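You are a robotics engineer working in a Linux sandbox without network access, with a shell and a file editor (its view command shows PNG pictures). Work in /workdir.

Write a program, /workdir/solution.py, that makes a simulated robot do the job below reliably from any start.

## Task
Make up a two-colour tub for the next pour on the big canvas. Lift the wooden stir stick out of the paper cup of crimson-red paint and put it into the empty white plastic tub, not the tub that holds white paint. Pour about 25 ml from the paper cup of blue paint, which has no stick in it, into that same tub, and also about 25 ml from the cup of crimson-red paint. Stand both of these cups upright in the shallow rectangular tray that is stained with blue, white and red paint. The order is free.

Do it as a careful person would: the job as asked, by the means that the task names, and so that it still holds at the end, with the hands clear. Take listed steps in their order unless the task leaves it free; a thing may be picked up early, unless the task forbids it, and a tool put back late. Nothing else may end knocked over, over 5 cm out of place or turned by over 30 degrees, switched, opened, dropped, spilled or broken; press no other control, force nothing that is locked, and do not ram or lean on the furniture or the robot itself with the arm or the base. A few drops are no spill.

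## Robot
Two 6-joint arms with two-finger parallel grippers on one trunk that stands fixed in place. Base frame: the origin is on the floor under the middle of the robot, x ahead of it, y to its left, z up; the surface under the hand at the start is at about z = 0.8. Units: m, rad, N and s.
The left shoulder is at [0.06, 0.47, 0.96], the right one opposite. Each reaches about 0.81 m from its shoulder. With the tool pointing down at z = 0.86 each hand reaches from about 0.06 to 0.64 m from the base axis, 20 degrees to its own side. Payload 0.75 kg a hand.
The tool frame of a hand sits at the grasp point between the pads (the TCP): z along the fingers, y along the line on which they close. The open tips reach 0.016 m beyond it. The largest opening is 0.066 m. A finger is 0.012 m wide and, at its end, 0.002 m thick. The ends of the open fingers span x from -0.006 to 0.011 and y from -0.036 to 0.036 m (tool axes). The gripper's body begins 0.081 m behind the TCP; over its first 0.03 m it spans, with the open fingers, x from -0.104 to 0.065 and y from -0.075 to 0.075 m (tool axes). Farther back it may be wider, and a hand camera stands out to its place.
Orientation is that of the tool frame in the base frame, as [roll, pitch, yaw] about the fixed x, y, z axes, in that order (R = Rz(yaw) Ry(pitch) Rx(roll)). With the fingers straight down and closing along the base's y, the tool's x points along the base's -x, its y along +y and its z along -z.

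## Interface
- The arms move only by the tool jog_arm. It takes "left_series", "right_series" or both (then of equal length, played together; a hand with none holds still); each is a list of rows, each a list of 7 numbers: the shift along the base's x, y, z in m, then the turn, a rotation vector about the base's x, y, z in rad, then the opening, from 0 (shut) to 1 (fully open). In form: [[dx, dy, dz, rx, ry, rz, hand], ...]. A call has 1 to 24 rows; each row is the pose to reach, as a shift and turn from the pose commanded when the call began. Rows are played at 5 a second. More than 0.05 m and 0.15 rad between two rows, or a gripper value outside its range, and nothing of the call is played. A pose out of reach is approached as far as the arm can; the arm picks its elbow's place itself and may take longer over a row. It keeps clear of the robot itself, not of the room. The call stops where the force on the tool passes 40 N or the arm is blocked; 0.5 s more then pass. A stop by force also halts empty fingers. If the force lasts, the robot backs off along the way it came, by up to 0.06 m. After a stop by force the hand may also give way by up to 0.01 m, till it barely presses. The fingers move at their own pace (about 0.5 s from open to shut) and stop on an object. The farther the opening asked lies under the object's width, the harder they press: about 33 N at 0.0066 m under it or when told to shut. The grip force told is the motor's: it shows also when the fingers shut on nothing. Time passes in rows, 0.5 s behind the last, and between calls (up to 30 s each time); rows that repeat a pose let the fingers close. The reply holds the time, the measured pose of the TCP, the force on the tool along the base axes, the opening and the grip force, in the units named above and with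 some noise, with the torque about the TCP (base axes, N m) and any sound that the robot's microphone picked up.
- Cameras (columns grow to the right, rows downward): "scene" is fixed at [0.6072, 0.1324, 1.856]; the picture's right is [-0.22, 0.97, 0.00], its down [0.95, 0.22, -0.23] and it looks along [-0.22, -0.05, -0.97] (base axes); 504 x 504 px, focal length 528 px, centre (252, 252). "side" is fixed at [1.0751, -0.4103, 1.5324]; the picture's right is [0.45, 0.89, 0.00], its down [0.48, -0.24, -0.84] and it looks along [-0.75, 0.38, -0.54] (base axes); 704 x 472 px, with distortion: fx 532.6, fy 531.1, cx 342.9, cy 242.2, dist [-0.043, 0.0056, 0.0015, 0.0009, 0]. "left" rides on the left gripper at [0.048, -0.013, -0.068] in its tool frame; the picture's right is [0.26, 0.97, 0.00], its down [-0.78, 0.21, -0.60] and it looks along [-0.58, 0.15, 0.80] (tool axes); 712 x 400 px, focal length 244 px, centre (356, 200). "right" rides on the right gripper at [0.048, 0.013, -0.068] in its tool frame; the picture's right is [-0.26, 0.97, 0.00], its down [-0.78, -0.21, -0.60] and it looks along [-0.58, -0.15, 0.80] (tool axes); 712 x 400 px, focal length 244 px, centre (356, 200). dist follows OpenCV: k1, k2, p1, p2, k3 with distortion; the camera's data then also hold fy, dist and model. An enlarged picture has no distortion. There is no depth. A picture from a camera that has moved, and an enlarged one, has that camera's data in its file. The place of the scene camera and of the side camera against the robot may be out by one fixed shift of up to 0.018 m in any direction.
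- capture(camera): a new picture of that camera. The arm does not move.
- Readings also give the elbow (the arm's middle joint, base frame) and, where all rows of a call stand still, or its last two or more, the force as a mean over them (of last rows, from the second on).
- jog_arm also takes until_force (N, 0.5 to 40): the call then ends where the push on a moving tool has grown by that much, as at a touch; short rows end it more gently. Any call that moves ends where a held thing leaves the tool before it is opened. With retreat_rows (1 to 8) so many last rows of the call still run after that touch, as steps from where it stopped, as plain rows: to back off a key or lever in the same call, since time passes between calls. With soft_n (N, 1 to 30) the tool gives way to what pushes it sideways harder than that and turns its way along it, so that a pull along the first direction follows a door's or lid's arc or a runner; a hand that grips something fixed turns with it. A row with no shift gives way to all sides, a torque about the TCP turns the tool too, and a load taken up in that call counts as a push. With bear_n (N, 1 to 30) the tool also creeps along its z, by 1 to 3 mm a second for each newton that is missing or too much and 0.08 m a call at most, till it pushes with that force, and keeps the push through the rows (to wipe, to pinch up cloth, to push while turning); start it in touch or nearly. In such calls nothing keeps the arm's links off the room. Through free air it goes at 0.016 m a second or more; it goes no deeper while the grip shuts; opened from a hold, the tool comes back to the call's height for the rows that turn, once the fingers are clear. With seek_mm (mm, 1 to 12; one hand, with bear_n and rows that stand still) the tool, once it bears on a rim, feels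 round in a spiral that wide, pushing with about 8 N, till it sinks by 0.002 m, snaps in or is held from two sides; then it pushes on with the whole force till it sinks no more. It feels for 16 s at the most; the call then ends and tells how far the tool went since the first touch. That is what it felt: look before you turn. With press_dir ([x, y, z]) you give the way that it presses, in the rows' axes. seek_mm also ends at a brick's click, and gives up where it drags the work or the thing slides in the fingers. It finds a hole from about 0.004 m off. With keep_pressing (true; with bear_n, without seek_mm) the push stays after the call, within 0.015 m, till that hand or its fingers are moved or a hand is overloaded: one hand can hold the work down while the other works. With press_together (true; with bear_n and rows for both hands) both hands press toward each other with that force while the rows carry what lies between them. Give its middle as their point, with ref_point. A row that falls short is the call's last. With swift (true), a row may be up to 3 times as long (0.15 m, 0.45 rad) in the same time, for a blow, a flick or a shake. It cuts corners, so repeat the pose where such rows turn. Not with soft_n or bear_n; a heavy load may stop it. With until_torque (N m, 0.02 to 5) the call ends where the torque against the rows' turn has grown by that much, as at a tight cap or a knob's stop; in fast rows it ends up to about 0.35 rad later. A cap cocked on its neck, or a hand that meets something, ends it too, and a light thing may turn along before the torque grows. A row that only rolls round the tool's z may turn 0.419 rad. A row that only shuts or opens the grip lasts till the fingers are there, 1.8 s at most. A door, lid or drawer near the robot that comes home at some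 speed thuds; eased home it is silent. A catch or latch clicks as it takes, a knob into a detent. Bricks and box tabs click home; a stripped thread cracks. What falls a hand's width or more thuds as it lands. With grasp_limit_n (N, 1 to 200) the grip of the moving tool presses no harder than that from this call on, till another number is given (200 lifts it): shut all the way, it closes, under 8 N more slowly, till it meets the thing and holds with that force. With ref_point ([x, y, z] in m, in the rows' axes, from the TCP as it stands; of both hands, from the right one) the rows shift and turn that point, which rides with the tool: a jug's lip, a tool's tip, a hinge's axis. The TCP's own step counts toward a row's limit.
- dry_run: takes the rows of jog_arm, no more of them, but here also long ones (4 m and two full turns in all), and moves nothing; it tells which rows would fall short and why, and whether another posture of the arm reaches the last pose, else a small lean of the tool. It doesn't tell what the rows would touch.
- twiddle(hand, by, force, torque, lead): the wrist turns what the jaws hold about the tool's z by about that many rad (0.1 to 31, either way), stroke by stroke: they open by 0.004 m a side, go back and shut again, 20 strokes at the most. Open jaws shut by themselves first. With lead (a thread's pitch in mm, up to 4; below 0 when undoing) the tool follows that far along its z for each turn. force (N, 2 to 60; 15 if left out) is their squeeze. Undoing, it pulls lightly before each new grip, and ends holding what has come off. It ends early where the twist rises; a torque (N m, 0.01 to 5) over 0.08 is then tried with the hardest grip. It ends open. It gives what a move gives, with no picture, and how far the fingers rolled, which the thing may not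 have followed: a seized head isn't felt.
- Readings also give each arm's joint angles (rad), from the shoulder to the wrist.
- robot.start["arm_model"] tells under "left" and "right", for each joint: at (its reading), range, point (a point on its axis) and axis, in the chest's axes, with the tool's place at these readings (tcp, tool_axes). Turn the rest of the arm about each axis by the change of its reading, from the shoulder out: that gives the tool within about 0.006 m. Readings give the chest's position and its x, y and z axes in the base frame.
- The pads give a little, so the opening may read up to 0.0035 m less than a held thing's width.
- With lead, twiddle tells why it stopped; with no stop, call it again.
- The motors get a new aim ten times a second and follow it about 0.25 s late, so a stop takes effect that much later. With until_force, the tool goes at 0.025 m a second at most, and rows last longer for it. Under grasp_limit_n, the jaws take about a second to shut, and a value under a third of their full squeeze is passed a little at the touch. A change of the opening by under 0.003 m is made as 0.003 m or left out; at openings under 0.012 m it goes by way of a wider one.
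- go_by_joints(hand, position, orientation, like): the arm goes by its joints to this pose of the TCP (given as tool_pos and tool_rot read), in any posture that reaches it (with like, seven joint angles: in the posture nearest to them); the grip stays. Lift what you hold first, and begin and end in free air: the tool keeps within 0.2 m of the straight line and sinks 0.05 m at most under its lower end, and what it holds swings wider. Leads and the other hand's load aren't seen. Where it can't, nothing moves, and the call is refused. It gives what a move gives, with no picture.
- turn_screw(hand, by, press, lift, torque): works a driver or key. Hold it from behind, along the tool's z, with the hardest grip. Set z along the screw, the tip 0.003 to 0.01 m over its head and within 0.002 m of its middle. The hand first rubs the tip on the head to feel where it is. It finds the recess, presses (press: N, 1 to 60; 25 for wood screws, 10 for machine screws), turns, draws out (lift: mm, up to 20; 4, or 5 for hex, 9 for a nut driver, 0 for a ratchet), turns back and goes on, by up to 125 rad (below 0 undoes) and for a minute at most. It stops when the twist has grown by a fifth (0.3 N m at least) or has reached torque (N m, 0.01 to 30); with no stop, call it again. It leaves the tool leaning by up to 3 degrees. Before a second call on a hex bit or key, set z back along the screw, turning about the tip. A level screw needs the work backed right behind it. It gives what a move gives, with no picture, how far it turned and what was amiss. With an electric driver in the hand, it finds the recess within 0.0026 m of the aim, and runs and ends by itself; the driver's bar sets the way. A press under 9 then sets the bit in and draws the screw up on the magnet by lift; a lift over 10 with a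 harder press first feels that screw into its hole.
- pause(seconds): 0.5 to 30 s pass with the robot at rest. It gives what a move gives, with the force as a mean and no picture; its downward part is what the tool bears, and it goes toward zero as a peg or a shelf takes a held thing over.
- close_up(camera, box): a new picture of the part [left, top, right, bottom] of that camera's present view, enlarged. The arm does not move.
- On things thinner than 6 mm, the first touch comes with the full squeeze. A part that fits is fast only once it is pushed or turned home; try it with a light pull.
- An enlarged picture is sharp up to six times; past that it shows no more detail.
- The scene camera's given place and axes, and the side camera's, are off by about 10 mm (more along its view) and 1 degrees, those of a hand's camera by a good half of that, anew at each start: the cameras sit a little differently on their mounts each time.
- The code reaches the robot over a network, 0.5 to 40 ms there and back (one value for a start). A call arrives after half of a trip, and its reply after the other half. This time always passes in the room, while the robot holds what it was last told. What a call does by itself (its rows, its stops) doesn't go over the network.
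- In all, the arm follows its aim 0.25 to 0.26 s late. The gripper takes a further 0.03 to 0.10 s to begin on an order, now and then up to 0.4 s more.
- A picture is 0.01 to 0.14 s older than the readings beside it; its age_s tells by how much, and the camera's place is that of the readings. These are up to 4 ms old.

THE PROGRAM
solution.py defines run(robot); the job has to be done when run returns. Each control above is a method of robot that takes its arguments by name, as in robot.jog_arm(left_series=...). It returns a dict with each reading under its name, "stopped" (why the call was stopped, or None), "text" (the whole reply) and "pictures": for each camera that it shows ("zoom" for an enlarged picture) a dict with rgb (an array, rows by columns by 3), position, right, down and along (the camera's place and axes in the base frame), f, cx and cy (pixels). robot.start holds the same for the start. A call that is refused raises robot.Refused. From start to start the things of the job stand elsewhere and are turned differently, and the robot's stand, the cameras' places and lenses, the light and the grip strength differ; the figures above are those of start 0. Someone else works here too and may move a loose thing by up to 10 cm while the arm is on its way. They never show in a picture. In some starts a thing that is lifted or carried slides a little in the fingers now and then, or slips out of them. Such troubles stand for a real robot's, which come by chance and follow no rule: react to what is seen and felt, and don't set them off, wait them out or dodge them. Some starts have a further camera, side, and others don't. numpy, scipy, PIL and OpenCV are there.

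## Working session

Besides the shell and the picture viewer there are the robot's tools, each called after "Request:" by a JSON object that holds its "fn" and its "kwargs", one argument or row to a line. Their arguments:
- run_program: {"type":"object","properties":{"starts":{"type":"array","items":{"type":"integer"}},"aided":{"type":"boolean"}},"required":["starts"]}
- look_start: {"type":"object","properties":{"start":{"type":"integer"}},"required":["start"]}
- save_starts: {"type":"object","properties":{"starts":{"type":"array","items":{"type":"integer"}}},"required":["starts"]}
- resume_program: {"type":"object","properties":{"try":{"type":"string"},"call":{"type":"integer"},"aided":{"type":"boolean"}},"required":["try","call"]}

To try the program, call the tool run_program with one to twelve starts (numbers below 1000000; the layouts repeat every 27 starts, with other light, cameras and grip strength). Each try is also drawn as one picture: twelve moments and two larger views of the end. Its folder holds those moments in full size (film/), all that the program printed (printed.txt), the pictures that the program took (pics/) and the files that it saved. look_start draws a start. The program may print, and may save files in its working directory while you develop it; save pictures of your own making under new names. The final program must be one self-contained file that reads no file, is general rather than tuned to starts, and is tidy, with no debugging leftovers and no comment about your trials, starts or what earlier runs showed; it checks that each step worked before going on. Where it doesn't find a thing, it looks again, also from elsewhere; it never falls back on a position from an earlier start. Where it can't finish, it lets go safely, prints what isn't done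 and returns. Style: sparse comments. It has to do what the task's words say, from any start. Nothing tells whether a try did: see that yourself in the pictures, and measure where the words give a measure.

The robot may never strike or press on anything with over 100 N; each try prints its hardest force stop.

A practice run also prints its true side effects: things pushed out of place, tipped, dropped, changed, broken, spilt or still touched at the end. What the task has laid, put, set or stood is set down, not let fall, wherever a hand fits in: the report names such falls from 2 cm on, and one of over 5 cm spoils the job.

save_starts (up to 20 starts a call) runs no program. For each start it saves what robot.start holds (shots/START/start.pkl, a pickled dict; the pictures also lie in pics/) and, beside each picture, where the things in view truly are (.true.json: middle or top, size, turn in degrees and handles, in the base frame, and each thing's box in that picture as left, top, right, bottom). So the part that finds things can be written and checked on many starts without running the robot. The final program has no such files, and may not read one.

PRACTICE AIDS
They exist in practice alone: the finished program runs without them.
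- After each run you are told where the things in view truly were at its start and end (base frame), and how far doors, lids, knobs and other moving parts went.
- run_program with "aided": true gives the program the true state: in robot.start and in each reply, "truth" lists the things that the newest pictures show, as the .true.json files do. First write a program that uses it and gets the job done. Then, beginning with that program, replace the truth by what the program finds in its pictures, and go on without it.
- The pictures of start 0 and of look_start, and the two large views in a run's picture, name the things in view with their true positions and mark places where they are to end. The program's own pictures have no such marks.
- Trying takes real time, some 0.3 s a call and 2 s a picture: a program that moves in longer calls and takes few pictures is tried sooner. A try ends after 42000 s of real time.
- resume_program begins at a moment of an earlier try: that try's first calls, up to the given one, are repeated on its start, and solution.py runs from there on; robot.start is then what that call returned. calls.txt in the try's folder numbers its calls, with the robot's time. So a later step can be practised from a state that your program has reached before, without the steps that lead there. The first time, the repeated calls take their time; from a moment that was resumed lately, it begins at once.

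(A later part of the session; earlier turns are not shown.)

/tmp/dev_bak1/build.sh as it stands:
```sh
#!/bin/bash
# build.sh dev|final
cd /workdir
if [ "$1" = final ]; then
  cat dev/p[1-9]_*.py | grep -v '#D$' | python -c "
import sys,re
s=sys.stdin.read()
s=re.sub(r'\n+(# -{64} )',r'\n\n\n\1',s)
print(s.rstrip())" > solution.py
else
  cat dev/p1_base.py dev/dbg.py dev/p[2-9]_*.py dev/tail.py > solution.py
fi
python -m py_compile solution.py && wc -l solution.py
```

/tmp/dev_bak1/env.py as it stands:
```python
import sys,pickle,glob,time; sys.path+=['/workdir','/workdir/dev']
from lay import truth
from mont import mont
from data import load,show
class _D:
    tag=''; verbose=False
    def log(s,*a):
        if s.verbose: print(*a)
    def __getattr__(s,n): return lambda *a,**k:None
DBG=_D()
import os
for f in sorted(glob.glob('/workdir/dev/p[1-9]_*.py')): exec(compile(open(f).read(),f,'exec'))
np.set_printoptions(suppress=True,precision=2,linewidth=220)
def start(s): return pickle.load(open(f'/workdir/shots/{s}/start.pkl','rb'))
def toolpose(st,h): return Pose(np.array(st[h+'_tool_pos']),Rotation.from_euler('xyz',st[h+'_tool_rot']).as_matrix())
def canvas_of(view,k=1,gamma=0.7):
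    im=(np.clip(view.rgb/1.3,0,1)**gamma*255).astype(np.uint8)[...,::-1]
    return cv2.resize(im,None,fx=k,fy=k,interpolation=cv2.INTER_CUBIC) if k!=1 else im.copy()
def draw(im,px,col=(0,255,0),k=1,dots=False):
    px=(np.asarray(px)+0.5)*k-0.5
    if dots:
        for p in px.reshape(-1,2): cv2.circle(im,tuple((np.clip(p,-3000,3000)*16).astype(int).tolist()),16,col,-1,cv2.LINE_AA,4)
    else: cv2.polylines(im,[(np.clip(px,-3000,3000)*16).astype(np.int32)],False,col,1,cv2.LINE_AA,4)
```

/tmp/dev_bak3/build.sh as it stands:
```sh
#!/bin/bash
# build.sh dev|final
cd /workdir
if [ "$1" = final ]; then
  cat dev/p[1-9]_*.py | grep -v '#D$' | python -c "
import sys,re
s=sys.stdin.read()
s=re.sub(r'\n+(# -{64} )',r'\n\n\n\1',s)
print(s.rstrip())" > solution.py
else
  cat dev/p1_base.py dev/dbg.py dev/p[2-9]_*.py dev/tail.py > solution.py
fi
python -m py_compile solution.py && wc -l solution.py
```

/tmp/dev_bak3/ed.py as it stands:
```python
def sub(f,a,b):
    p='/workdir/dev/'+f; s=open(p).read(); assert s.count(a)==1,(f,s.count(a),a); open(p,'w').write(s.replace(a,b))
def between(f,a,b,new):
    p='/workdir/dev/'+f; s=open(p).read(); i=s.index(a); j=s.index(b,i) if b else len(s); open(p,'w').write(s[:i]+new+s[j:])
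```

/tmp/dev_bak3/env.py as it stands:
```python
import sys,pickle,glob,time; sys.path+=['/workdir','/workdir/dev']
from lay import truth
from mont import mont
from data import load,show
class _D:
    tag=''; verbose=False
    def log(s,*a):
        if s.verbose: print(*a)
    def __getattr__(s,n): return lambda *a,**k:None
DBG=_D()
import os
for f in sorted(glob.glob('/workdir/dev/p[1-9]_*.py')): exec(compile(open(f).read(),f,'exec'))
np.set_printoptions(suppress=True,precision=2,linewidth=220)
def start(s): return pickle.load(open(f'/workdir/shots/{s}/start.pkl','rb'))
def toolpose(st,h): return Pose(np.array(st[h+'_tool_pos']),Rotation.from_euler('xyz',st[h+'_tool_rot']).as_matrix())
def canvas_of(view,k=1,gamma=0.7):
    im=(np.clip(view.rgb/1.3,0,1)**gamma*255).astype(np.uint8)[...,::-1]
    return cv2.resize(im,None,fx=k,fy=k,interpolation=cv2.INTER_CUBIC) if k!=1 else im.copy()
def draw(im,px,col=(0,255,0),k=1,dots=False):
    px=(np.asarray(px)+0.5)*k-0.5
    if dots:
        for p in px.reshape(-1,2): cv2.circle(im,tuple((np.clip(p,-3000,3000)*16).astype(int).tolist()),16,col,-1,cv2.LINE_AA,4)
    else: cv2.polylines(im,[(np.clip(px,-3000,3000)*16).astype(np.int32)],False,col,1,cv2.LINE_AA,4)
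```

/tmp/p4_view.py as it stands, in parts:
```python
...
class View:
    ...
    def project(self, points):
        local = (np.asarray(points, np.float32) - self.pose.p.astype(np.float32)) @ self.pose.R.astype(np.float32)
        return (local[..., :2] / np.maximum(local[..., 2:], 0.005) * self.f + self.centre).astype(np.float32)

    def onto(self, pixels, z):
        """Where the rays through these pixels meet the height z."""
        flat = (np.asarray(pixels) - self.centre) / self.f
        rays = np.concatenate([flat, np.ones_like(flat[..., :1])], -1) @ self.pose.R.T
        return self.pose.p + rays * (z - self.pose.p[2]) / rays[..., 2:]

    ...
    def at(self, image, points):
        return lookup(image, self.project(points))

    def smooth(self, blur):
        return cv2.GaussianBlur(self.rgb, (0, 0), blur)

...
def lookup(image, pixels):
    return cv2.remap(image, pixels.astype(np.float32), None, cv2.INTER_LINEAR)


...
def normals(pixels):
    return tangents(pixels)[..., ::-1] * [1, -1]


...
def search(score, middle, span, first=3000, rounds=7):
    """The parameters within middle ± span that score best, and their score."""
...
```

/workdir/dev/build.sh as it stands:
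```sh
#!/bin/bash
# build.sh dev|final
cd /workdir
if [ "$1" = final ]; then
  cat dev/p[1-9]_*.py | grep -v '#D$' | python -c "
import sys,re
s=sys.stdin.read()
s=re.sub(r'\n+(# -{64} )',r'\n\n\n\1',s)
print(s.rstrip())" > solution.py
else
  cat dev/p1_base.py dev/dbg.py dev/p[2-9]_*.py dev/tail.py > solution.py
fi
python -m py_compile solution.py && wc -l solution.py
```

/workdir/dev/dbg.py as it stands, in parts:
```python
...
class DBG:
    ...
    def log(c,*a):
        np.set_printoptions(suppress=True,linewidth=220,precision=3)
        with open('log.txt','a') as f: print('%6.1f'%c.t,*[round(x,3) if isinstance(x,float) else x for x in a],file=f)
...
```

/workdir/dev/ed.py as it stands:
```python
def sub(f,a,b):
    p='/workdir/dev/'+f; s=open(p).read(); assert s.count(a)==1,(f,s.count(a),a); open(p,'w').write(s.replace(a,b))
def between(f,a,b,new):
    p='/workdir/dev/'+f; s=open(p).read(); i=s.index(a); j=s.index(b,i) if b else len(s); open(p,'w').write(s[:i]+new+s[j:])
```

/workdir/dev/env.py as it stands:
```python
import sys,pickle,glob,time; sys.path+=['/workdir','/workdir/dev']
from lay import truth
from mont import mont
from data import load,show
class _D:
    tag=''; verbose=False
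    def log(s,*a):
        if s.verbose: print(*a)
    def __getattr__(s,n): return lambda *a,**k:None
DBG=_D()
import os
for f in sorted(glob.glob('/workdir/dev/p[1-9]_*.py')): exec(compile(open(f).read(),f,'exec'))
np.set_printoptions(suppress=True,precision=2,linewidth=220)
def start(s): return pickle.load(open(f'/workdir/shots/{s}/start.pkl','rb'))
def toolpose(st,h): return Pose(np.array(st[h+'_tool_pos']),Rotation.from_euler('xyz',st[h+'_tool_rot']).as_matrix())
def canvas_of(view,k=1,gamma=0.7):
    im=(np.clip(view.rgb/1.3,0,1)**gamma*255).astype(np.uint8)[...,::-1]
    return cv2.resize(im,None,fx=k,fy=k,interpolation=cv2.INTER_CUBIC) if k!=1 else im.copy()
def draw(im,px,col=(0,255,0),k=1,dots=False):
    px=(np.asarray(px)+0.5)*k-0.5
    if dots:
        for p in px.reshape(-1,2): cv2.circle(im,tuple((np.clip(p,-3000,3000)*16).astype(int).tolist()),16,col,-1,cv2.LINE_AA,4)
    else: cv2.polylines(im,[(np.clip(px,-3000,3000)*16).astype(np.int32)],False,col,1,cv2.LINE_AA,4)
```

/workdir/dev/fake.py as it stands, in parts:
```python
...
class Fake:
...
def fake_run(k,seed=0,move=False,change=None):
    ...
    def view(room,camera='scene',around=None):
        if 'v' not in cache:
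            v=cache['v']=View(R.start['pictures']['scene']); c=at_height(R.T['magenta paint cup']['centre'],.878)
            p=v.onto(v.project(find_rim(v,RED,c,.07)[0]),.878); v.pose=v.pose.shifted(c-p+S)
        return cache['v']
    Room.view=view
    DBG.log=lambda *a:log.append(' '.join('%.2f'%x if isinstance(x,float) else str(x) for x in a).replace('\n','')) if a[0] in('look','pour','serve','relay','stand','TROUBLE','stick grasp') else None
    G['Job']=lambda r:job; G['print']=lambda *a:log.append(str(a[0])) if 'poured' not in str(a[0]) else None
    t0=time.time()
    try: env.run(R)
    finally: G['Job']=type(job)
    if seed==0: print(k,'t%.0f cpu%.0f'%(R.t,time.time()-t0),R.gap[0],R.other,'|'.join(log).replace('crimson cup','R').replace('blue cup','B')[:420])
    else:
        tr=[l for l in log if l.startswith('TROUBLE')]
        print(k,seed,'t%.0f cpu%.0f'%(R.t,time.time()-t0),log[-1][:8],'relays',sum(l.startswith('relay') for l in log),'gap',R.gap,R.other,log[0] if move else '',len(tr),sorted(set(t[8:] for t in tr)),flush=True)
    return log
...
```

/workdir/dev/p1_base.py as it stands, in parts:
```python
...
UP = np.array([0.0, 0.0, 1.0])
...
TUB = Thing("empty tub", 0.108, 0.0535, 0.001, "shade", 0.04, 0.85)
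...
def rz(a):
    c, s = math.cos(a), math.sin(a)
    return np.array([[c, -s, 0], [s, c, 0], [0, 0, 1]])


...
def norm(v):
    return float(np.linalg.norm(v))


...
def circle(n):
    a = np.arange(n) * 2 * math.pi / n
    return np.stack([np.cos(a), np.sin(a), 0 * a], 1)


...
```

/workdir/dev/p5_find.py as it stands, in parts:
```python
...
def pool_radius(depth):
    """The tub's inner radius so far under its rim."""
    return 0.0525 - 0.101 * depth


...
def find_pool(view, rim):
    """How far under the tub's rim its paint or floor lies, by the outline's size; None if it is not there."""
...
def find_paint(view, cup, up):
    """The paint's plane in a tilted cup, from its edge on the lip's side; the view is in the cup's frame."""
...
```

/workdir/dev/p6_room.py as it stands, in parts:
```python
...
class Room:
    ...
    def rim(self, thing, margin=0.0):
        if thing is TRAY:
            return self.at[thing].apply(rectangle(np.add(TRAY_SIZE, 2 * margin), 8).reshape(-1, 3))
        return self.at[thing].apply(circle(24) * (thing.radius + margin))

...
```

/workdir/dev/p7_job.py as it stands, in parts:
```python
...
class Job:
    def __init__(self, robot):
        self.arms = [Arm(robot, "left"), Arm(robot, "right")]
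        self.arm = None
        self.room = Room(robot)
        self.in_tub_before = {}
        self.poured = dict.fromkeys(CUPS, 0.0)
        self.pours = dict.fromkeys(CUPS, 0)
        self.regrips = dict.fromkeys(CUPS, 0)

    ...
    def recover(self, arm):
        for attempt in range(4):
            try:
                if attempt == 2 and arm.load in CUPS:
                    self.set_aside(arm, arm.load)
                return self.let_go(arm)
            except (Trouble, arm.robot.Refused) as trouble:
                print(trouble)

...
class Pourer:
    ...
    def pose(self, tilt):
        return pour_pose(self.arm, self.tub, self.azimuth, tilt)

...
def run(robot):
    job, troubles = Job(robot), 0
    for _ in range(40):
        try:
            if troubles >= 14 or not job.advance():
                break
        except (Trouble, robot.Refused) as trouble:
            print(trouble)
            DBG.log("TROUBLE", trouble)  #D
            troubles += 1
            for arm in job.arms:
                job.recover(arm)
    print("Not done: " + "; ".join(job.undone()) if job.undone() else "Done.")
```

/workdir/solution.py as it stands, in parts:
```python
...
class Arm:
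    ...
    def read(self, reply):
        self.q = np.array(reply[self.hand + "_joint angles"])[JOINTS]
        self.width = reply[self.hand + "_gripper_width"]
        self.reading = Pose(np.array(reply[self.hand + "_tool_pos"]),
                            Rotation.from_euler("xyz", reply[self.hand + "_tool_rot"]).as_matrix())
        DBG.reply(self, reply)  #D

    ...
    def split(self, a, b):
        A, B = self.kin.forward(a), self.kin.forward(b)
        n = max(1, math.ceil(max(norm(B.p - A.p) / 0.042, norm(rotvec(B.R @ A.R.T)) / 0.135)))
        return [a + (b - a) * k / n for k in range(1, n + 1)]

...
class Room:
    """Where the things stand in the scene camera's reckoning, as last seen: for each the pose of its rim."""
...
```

```bash
cd /workdir; for s in 241 240 218; do echo == $s; grep -E "TROUBLE|relay|stand \[|placed|hold |trust|FORCE|miss|serve|survey" runs/034_start$s/log.txt | awk '$1<345' | sed 's/empty tub/T/;s/crimson cup/R/;s/blue cup/B/' | awk '{$1=$1};1' | cut -c1-150 | awk '$1>100' | head -42; done
```

```text
== 241
130.0 FORCE [-22. -8. -9.] stick [0.35 0.46 1. 0.55 1.38 2.04]
130.0 relay right 0.567 68.637
133.6 FORCE [17. 17. 4.] high [ 0.83 0.4 1.23 -0.02 1.2 2.7 ]
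141.8 hold shut w 0.005 sure 0.981 dp [-0.1 -1.7 1.4] dr [-2.8 -1. 0. ] ([0.463, -0.066, 0.84], 2)
141.8 trust 29.552 1.171 2.948
144.6 hold lifted w 0.004 sure 0.977 dp [-1. 0.4 1.2] dr [ 0.1 -5.4 0. ] ([0.465, -0.063, 0.872], 5)
144.6 trust 28.992 0.56 5.412
144.6 stand [ 0.375 -0.165 0.878] -0.133 0
148.4 hold stand w 0.004 sure 0.934 dp [-0.7 0.4 1.5] dr [ 0.2 -5.1 0. ] ([0.349, -0.146, 0.874], 4)
148.4 hold stand w 0.004 sure 0.976 dp [-0.1 -0. -0.1] dr [ 0.1 -0.2 0. ] ([0.348, -0.146, 0.874], 4)
155.2 miss [1.1 1.7 5.7] stand
155.2 placed [ 0.376 -0.164 0.884] ([0.351, -0.147, 0.84], 1)
165.9 survey T [ 0.025 -0.021] R [ 0.017 -0.014] B [ 0.031 -0.017] tray [ 0.025 -0.016]
165.9 serve B -1.002
165.9 relay left 0.96 55.248
183.8 FORCE [-10. 22. -2.] near [1.17 0.74 1.05 0.01 0.78 2.75]
186.6 FORCE [-9. 22. 2.] near [1.18 0.89 0.92 0.02 0.76 2.74]
188.5 hold shut w 0.006 sure 0.939 dp [ 1.1 2.1 -1.2] dr [ 2.9 -1.7 -0. ] ([0.35, -0.148, 0.842], 5)
188.5 trust 21.308 -1.625 3.327
191.4 hold lifted w 0.006 sure 0.942 dp [ 0. -0. 0.] dr [ 0.1 -0.1 0. ] ([0.35, -0.149, 0.875], 6)
191.4 trust 21.327 -0.019 0.132
191.4 stand [0.527 0.074 0.881] 0.461 0
196.5 TROUBLE the left arm was stopped: stopped in row 14 (left hand): the held thing left the tool; the commanded pose is now the measured one
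206.3 survey T [ 0.025 -0.021] R [ 0.017 -0.014] B [ 0.029 -0.015] tray [ 0.025 -0.016]
206.3 serve B 0.05
206.3 relay right 0.431 61.051
227.1 hold shut w 0.006 sure 0.956 dp [ 1.7 -2.9 -0. ] dr [-2.8 0.8 -0. ] ([0.406, -0.06, 0.841], 2)
227.1 trust 24.838 0.02 2.911
229.8 hold lifted w 0.006 sure 0.991 dp [-0. -0.1 -0.2] dr [ 0. -0.1 -0. ] ([0.404, -0.059, 0.877], 2)
229.8 trust 25.045 -0.207 0.119
229.8 stand [ 0.57 -0.03 0.878] -0.189 0
233.7 FORCE [-23. -20. -3.] stand [0.76 0.9 0.77 0.12 1.04 2.62]
233.7 hold stand w 0.006 sure 0.985 dp [-0. 0.2 -0.4] dr [ 0.1 0. -0. ] ([0.545, -0.014, 0.865], 1)
238.6 miss [ 2.5 3.8 10.7] stand
238.6 placed [ 0.572 -0.027 0.889] ([0.548, -0.009, 0.84], 2)
250.9 survey T [ 0.025 -0.021] R [ 0.017 -0.014] B [ 0.024 -0.013] tray [ 0.025 -0.016]
250.9 serve B -1.002
250.9 relay left 0.878 55.248
267.5 FORCE [-18. 16. -1.] near [0.78 0.74 1.06 0.17 0.8 2.47]
268.4 FORCE [-17. 17. -2.] near [0.79 0.75 1.04 0.16 0.81 2.48]
271.0 FORCE [-17. 17. 2.] near [0.8 0.89 0.92 0.16 0.79 2.49]
271.9 FORCE [-18. 19. -1.] near [0.8 0.89 0.9 0.15 0.79 2.5 ]
== 240
108.9 survey T [ 0.005 -0.016] R [ 0.006 -0.017] B [ 0.006 -0.016] tray [ 0.007 -0.013]
108.9 serve B -1.002
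108.9 relay right 1.1 68.637
129.7 FORCE [-22. -6. -9.] stick [0.35 0.5 0.93 0.61 1.53 1.86]
139.3 relay right 1.1 68.637
159.0 hold shut w 0.005 sure 0.945 dp [-0.4 -1.5 -0.3] dr [-6.2 -1.4 -0. ] ([0.504, -0.051, 0.843], 7)
159.0 trust 31.306 -0.583 6.333
161.9 hold lifted w 0.005 sure 0.941 dp [-0. -0. -0.2] dr [-0. -0.2 -0. ] ([0.502, -0.052, 0.878], 7)
161.9 trust 31.505 -0.2 0.23
161.9 stand [ 0.345 -0.12 0.878] 0.425 0
166.9 hold stand w 0.005 sure 0.946 dp [-0.9 -0. 0.3] dr [ 0.1 -2.4 -0. ] ([0.344, -0.102, 0.882], 3)
166.9 hold stand w 0.005 sure 0.934 dp [-0. 0. 0.1] dr [-0.1 -0.1 0. ] ([0.344, -0.102, 0.882], 3)
173.4 placed [ 0.345 -0.121 0.879] ([0.341, -0.11, 0.839], 0)
185.0 survey T [ 0.005 -0.015] R [ 0.006 -0.017] B [ 0.006 -0.017] tray [ 0.007 -0.014]
185.0 serve B 0.4
203.1 FORCE [-12. 27. -4.] near [ 1.17 0.76 0.94 -0. 1.08 2.87]
204.0 FORCE [-12. 27. -4.] near [1.17 0.77 0.91 0. 1.1 2.86]
205.0 FORCE [ 13. -30. 1.] near [ 1.17 0.76 0.94 -0. 1.09 2.87]
208.6 FORCE [-12. 26. 0.] near [ 1.17 0.87 0.89 -0. 1.03 2.87]
211.5 FORCE [-11. 25. -1.] near [1.17 0.87 0.88 0. 1.02 2.86]
211.5 hold shut w 0.005 sure 0.964 dp [ 0.9 1.6 -0.5] dr [ 2.2 -0.5 -0. ] ([0.341, -0.11, 0.841], 3)
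211.5 trust 31.336 -0.613 2.265
214.4 hold lifted w 0.005 sure 0.986 dp [ 0.1 -0. -0.1] dr [-0.1 0.3 -0. ] ([0.341, -0.11, 0.877], 3)
214.4 trust 31.395 -0.059 0.334
218.6 TROUBLE the left arm was stopped: stopped in row 9 (left hand): the held thing left the tool; the commanded pose is now the measured one
225.0 FORCE [ 20. -10. 9.] spot T [0.47 0.19 1.12 0.02 1.56 2.07]
228.6 survey T [ 0.005 -0.015] R [ 0.006 -0.017] B [ 0.006 -0.016] tray [ 0.007 -0.014]
228.6 serve B 0.492
247.0 FORCE [-10. 24. -2.] near [ 1.2 0.67 1.1 -0. 1.01 2.88]
249.6 FORCE [-10. 22. 1.] near [ 1.2 0.76 1.09 -0.01 0.93 2.88]
250.5 FORCE [-11. 25. -0.] near [ 1.19 0.77 1.07 -0.01 0.93 2.87]
252.5 hold shut w 0.004 sure 0.982 dp [-0.4 1.5 2.2] dr [ 3.1 -1.8 -0. ] ([0.318, -0.099, 0.84], 3)
252.5 trust 28.821 1.902 3.537
255.3 hold lifted w 0.004 sure 0.982 dp [-0. 0.1 -0.3] dr [-0.2 -0.4 -0. ] ([0.319, -0.1, 0.877], 3)
255.3 trust 29.189 -0.368 0.461
260.1 FORCE [ 13. -33. 8.] spot T [1.15 0.62 0.85 0.02 1.31 2.82]
266.6 hold pour B w 0.004 sure 0.928 dp [-1.2 -0.5 0.2] dr [-0.1 -1.9 -0. ] ([0.337, 0.063, 0.977], 2)
266.6 hold pour B w 0.004 sure 0.962 dp [-0. 0.1 -0.1] dr [-0. -0.4 -0. ] ([0.337, 0.063, 0.977], 2)
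266.6 trust 29.295 -0.474 2.77
285.3 hold pour B w 0.004 sure 0.973 dp [-0.1 0.1 0.1] dr [-0.1 -0.3 0. ] ([0.325, 0.059, 0.981], 22)
292.4 hold pour B w 0.004 sure 0.971 dp [ 0. -0. -0.4] dr [-0. 0.5 -0. ] ([0.317, 0.058, 0.976], 51)
313.3 FORCE [ 22. -16. 3.] pour B [0.71 0.53 1.12 0.81 1.72 2.59]
== 218
112.7 FORCE [-20. -4. -13.] stick [0.24 0.24 1.08 0.49 1.4 2.28]
116.0 FORCE [-26. -7. -10.] stick [0.26 0.54 0.87 0.6 1.55 1.88]
129.9 relay right 1.1 68.637
144.5 hold shut w 0.005 sure 0.985 dp [-0.4 -1.1 1.9] dr [-3.5 -1.9 0. ] ([0.486, -0.105, 0.841], 4)
144.5 trust 29.212 1.511 4.016
147.4 hold lifted w 0.005 sure 0.99 dp [-0.1 -0.2 -0.5] dr [ 0.1 -1.3 0. ] ([0.487, -0.105, 0.874], 4)
147.4 trust 29.825 -0.614 1.313
147.4 stand [ 0.33 -0.075 0.878] 0.501 0
151.1 hold stand w 0.005 sure 0.99 dp [-0.1 0.2 0.2] dr [ 0. 2.1 -0. ] ([0.346, -0.086, 0.882], 2)
156.4 placed [ 0.331 -0.074 0.881] ([0.346, -0.085, 0.84], 1)
168.0 survey T [-0.008 0.017] R [-0. 0.017] B [-0.007 0.018] tray [-0.002 0.02 ]
168.0 serve B 0.572
181.2 FORCE [-9. 25. -8.] high [ 1.18 0.63 0.84 -0.09 1.36 2.85]
185.9 FORCE [-10. 23. -4.] near [ 1.18 0.7 1.06 -0.08 1.03 2.85]
188.7 FORCE [ 9. -23. -2.] near [ 1.18 0.69 1.06 -0.07 1.02 2.85]
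195.1 hold shut w 0.005 sure 0.957 dp [-0.2 1.3 1.9] dr [ 1.9 -2.3 -0. ] ([0.346, -0.084, 0.84], 2)
195.1 trust 29.141 1.582 2.932
198.0 hold lifted w 0.003 sure 0.706 dp [-3.3 -2.4 16.9] dr [-0.1 -2.4 0. ] ([0.349, -0.088, 0.856], 3)
198.0 trust 12.543 16.599 2.438
198.0 TROUBLE the B does not sit well in the fingers
200.9 FORCE [-13. 27. -3.] lifted [ 1.17 0.85 0.85 -0.06 1.17 2.83]
202.2 FORCE [-11. 26. -3.] lifted [ 1.17 0.85 0.84 -0.06 1.17 2.83]
213.3 survey T [-0.008 0.017] R [-0. 0.017] B [-0.009 0.017] tray [-0.002 0.02 ]
213.3 serve B 0.572
226.2 FORCE [-8. 25. -6.] high [ 1.2 0.63 0.85 -0.09 1.35 2.85]
230.7 FORCE [-9. 24. -3.] near [ 1.18 0.7 1.07 -0.08 1.02 2.85]
231.6 FORCE [-10. 22. -3.] near [ 1.18 0.7 1.06 -0.07 1.03 2.84]
242.5 hold shut w 0.005 sure 0.913 dp [-0.2 1.5 1.5] dr [ 1.5 -1.8 0. ] ([0.345, -0.085, 0.84], 2)
242.5 trust 29.493 1.23 2.337
245.3 hold lifted w 0.005 sure 0.959 dp [-0.1 0.1 -0.1] dr [ 0. -0.1 0. ] ([0.344, -0.087, 0.873], 2)
245.3 trust 29.565 -0.073 0.147
250.2 FORCE [ 14. -27. 4.] spot T [ 1.09 0.59 0.92 -0.04 1.26 2.76]
256.9 hold pour B w 0.005 sure 0.898 dp [-0.2 0.1 -0.4] dr [ 0.1 -0.4 0. ] ([0.341, 0.086, 0.975], 1)
256.9 trust 30.058 -0.565 0.565
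273.3 hold pour B w 0.005 sure 0.943 dp [-0.3 0.2 0.1] dr [0.1 0.4 0. ] ([0.333, 0.08, 0.981], 21)
280.2 hold pour B w 0.005 sure 0.923 dp [ 0. -0.1 -0.2] dr [0.2 0.7 0. ] ([0.326, 0.08, 0.981], 49)
316.2 hold pour B w 0.004 sure 0.923 dp [-0. -0.1 0.3] dr [ 0.1 -1.9 0. ] ([0.338, 0.088, 0.974], 1)
316.2 trust 30.082 -0.589 1.53
327.8 stand [0.517 0.128 0.881] 0.438 0
333.3 FORCE [-25. 8. -13.] spot tray [0.35 0.52 0.82 0.08 1.52 2.37]
333.3 hold spot tray w 0.004 sure 0.887 dp [-0.6 -0.6 1.7] dr [-0.1 -4.9 0. ] ([0.6, 0.282, 1.04], 4)
333.3 stand [0.519 0.128 0.881] 0.438 0
```

```bash
cd /workdir; cp dev/a.py dev/t_pool2.py; sed -i "s#runs/026_\* ##" dev/t_pool2.py; cat > dev/a.py <<'E'
import sys; sys.path.insert(0,'dev')
from ed import *
between('p5_find.py','def find_pool(view, rim):','def find_paint(','''def find_pool(view, rim):
    """How far under the tub's rim its paint or floor lies, by the outline's size; None if it is not there."""
    scale, ring = view.scale(rim - UP * TUB.height), circle(180)[::-1]

    def middles(guesses):
        flat = rim + guesses * [1, 1, 0] - UP * (TUB.height - 0.008)
        return flat + (view.pose.p - flat) * guesses[:, 2:] / (view.pose.p[2] - flat[:, 2:])

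    def scorer(blur):
        light = np.sqrt(view.smooth(blur)[..., 1])

        def score(guesses):
            middle = middles(guesses)
            pixels = view.project(middle[:, None] + ring * pool_radius(rim[2] - middle[:, 2:, None]))
            out = normals(pixels) * blur
            return np.tanh((lookup(light, pixels + out) - lookup(light, pixels - out)) / 0.15).mean(1)
        return score

    def misfit(middle, edge):
        radii = np.linalg.norm((view.onto(edge, middle[2]) - middle)[:, :2], axis=1)
        return (radii - pool_radius(rim[2] - middle[2])) / 0.0001

    guess, _ = search(scorer(0.002 * scale), np.zeros(3), [0.02, 0.02, 0.02], 5000)
    guess, _ = search(scorer(0.0007 * scale), guess, [0.004, 0.004, 0.014], 4000)
    middle, light = middles(guess[None])[0], np.sqrt(view.smooth(0.0003 * scale)[..., 1])
    for band in (0.0015, 0.001):
        radii = pool_radius(rim[2] - middle[2]) + np.linspace(-band, band, 61)
        profiles = view.at(light, middle + ring * radii[:, None, None])
        edge = view.project(middle + ring * radii[2:-2][(profiles[4:] - profiles[:-4]).argmax(0), None])
        middle = least_squares(misfit, middle, loss="cauchy", x_scale=0.001, args=(edge,)).x
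    offset, sure = middle - rim, np.mean(np.abs(misfit(middle, edge)) < 3)
    DBG.log("pool", offset * 1000, sure)  #D
    return -offset[2] if sure > 0.5 and norm(offset[:2]) < 0.014 else None


''')
E
python dev/a.py; python dev/t_pool2.py
```

```text
027_20 b true None s0.87 | 22.5 s0.87 | 24.5 s0.91
027_20 c true None s0.93 | 24.8 s0.94
027_23 b true None s0.91 | 20.2 s0.86 | 27.7 s0.92
027_23 c true None s0.92 | 11.8 s0.93 | 23.1 s0.94
027_24 b true None s0.93 | 19.1 s0.90 | 26.5 s0.91
027_24 c true None s0.89 | 20.5 s0.92 | 20.5 s0.94 | 23.0 s0.80
028_111 b true None s0.86 | 17.0 s0.87 | 24.9 s0.87
028_111 c true None s0.89 | 20.0 s0.90 | 21.3 s0.89 | 26.5 s0.88
028_113 b true None s0.91 | 20.5 s0.93 | 20.4 s0.93 | 24.7 s0.93
028_113 c true None s0.95 | 19.8 s0.96 | 22.2 s0.94
028_127 b true None s0.89 | 18.1 s0.89 | 24.0 s0.90
028_127 c true None s0.90 | 19.8 s0.93 | 25.2 s0.92
028_149 b true None s0.91 | 23.2 s0.90 | 22.2 s0.92 | 29.2 s0.93
028_149 c true None s0.92 | 19.5 s0.93 | 19.9 s0.93 | 21.6 s0.96 | 21.0 s0.91 | 30.5 s0.94
028_160 b true None s0.92 | 18.5 s0.90 | 33.4 s0.92
028_160 c true None s0.94 | 17.5 s0.93 | 27.4 s0.93
034_218 b true 26 s0.92 | 24.0 s0.92
034_221 b true 25 s0.92 | 21.9 s0.91
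034_223 c true 24 s0.89 | 22.7 s0.92
034_227 c true 12 s0.87 | 7.8 s0.69
034_230 c true 21 s0.81 | 17.4 s0.78
034_232 c true 21 s0.93 | 21.1 s0.85
034_235 b true 12 s0.87 | 5.3 s0.72
034_236 c true 14 s0.86 | 9.2 s0.68
034_238 c true 23 s0.88 | 19.5 s0.93
034_240 b true 22 s0.93 | 22.5 s0.92
034_241 b true 23 s0.91 | 20.3 s0.93
034_242 b true 20 s0.93 | 19.1 s0.92
sure min 0.6833333333333333 false 3 108 guess dependence 0.4428074512459972
```

```bash
cd /workdir; cat > dev/a.py <<'E'
import sys; sys.path.insert(0,'dev')
from ed import *
sub('p5_find.py','np.sqrt(view.smooth(0.0003 * scale)[..., 1])','view.smooth(0.0003 * scale)[..., 1]')
sub('p5_find.py','for band in (0.0015, 0.001):','for band in (0.0015, 0.0015):')
sub('t_pool2.py',"neg.append(find_pool(v,c+rz(rnd.uniform(0,7))[:,0]*k) is not None)","""
            g=c+rz(rnd.uniform(0,7))[:,0]*k; m2,s2=fit(v,g); neg.append(s2>.5 and norm((m2-g)[:2])<.014)
            if neg[-1]: print(' <false k%.2f s%.2f dz%.1f>'%(k,s2,(m2-m)[2]*1e3),end='')""")
E
python dev/a.py; python dev/t_pool2.py | grep -E "true [0-9]|160|false"
```

```text
028_160 b true None s0.90 | 18.9 s0.88 | 34.1 s0.91
028_160 c true None s0.93 | 18.3 s0.93 | 27.8 s0.92
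034_218 b true 26 s0.91 <false k0.05 s0.57 dz-45.7> | 24.7 s0.89
034_221 b true 25 s0.92 | 22.4 s0.88
034_223 c true 24 s0.89 | 24.1 s0.92
034_227 c true 12 s0.83 | 8.2 s0.66
034_230 c true 21 s0.77 | 21.3 s0.62
034_232 c true 21 s0.86 | 22.1 s0.79
034_235 b true 12 s0.82 | 7.7 s0.67
034_236 c true 14 s0.79 | 10.4 s0.60
034_238 c true 23 s0.90 | 21.0 s0.90
034_240 b true 22 s0.93 | 23.1 s0.89
034_241 b true 23 s0.87 | 20.7 s0.91
034_242 b true 20 s0.93 | 19.4 s0.88
sure min 0.6 false 1 108 guess dependence 0.5274191489847198
```

```bash
cd /workdir; cat > dev/a.py <<'E'
import sys; sys.path.insert(0,'dev')
from ed import *
sub('p5_find.py','return -offset[2] if sure > 0.5 and norm(offset[:2]) < 0.014 else None','return -offset[2] if sure > 0.45 and norm(offset[:2]) < 0.014 and -0.116 < offset[2] < -0.07 else None')
sub('p7_job.py','''        self.arm = None
        self.room = Room(robot)
''','''        self.arm = None
        self.room = Room(robot)
        self.failures = (Trouble, robot.Refused, ValueError, cv2.error)
''')
sub('p7_job.py','except (Trouble, arm.robot.Refused) as trouble:','except self.failures as trouble:')
sub('p7_job.py','except (Trouble, robot.Refused) as trouble:','except job.failures as trouble:')
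E
python dev/a.py; bash dev/build.sh final; python -m pyflakes solution.py 2>&1 | head; python - <<'E'
import ast,re,collections
s=open('/workdir/solution.py').read(); t=ast.parse(s)
words=collections.Counter(re.findall(r'\w+',s))
for n in ast.walk(t):
    if isinstance(n,(ast.FunctionDef,ast.ClassDef)) and words[n.name]<2 and not n.name.startswith('__'): print('unused',n.name)
    if isinstance(n,ast.FunctionDef):
        st={x.id for x in ast.walk(n) if isinstance(x,ast.Name) and isinstance(x.ctx,ast.Store)}|{a.arg for a in n.args.args}
        ld={x.id for x in ast.walk(n) if isinstance(x,ast.Name) and isinstance(x.ctx,ast.Load)}
        if st-ld-{'_','self'}: print(n.name,st-ld-{'_','self'})
for n in t.body:
    if isinstance(n,ast.Assign):
        for x in ast.walk(n.targets[0]):
            if isinstance(x,ast.Name) and words[x.id]<2: print('unused const',x.id)
at=collections.Counter((x.attr,type(x.ctx).__name__) for x in ast.walk(t) if isinstance(x,ast.Attribute))
print('attrs never read',[a for a,c in at if c=='Store' and (a,'Load') not in at])
print('long',[i+1 for i,l in enumerate(s.split('\n')) if len(l)>120], 'DBG' in s, 'open(' in s)
print([l.strip() for l in s.split('\n') if '#' in l and '# ---' not in l])
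E
grep -n "score, \|_, " solution.py | head -30
```

```text
1792 solution.py
python3.13: No module named pyflakes
attrs never read []
long [] False False
["# From aside the tub's floor does not show; no other tub can stand so near its place.", "# A wrong fit may borrow two of the tray's sides, so the best fit far around has to be the near one."]
439:    """The (score, choice) with the highest score."""
561:            score = min(score, 0.5 + merit(arm, straight(lifted, raised(arm, low, HOVER), 0.06), laden, solids))
572:        score, azimuth = plan_stand(arm, hold, rim, solids)
573:        options.append((score, (hold, azimuth)))
582:        score, azimuth = plan_stand(arm, hold, place, solids)
594:        _, choice = plan_place(arm, lean @ arm.hold, places, solids)
795:def search(score, middle, span, first=3000, rounds=7):
928:    shift, sure = search(score, np.zeros(2), [0.05, 0.05], 1500, 4)
1019:    _, sure = search(stick_score(view, frames_of, False), np.zeros(6), [0.08, 0.4, 0.08, 0.008, 0.003, 0.005], 3000)
1201:    guess, sure = search(score, [-0.022, 0.0], [0.022, 0.25], 3000, 8)
1452:            _, pose = plan_look(arm, R, room.rim(thing), room.solids(thing, arm.load), higher=higher)
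1517:        score, hold = plan_stick_grasp(arm, stick, room.solids(RED))
1537:            _, drop = plan_stick_drop(arm, room.at[TUB].p, room.solids(TUB))
1570:            score, (hold, azimuth) = plan_pinch(arm, room.at[cup].p, room.solids(cup), POUR_PITCHES)
1665:            score, azimuth = plan_pour(arm, self.room.at[TUB].p, self.room.solids(cup))
```

```bash
cd /workdir; (OMP_NUM_THREADS=1 timeout 500 python dev/fake.py "range(27)" "[21]" > /tmp/f1.txt 2>&1 &  OMP_NUM_THREADS=1 timeout 500 python dev/fake.py "range(27)" "[22]" m > /tmp/f2.txt 2>&1; wait); cat /tmp/f1.txt /tmp/f2.txt | grep -v " 0 \[\]" | cut -c1-260; cat /tmp/f1.txt /tmp/f2.txt | wc -l
```

```text
3 22 t536 cpu13 Done. relays 2 gap (0.014, 'blue cup/pour crimson cup') (0.012, 'airbrush/near') moved empty tub [0.34 0.01] 3 ['the left arm cannot follow this path', 'the tub is out of reach']
5 22 t408 cpu10 Done. relays 3 gap (0.019, 'blue cup/near') (0.018, 'airbrush/near') moved crimson cup [0.67 0.26] 1 ['the blue cup does not sit well in the fingers']
17 22 t9 cpu0 Not done relays 0 gap (0.196, 'empty tub/stick') (0.276, 'airbrush/stick') moved crimson cup [0.78 0.23] 14 ['the stick cannot be reached']
21 22 t9 cpu0 Not done relays 0 gap (0.2, 'empty tub/stick') (0.29, 'airbrush/stick') moved crimson cup [0.76 0.23] 14 ['the stick cannot be reached']
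26 22 t594 cpu12 Done. relays 2 gap (0.019, 'crimson cup/near') (0.019, 'blue stir stick/shut') moved empty tub [ 0.38 -0.01] 6 ['the tub is out of reach']
54
```

```bash
cd /workdir; bash dev/build.sh final; cp solution.py /tmp/final_v1.py; cp -r dev /tmp/dev_bak4
```

```text
1792 solution.py
```

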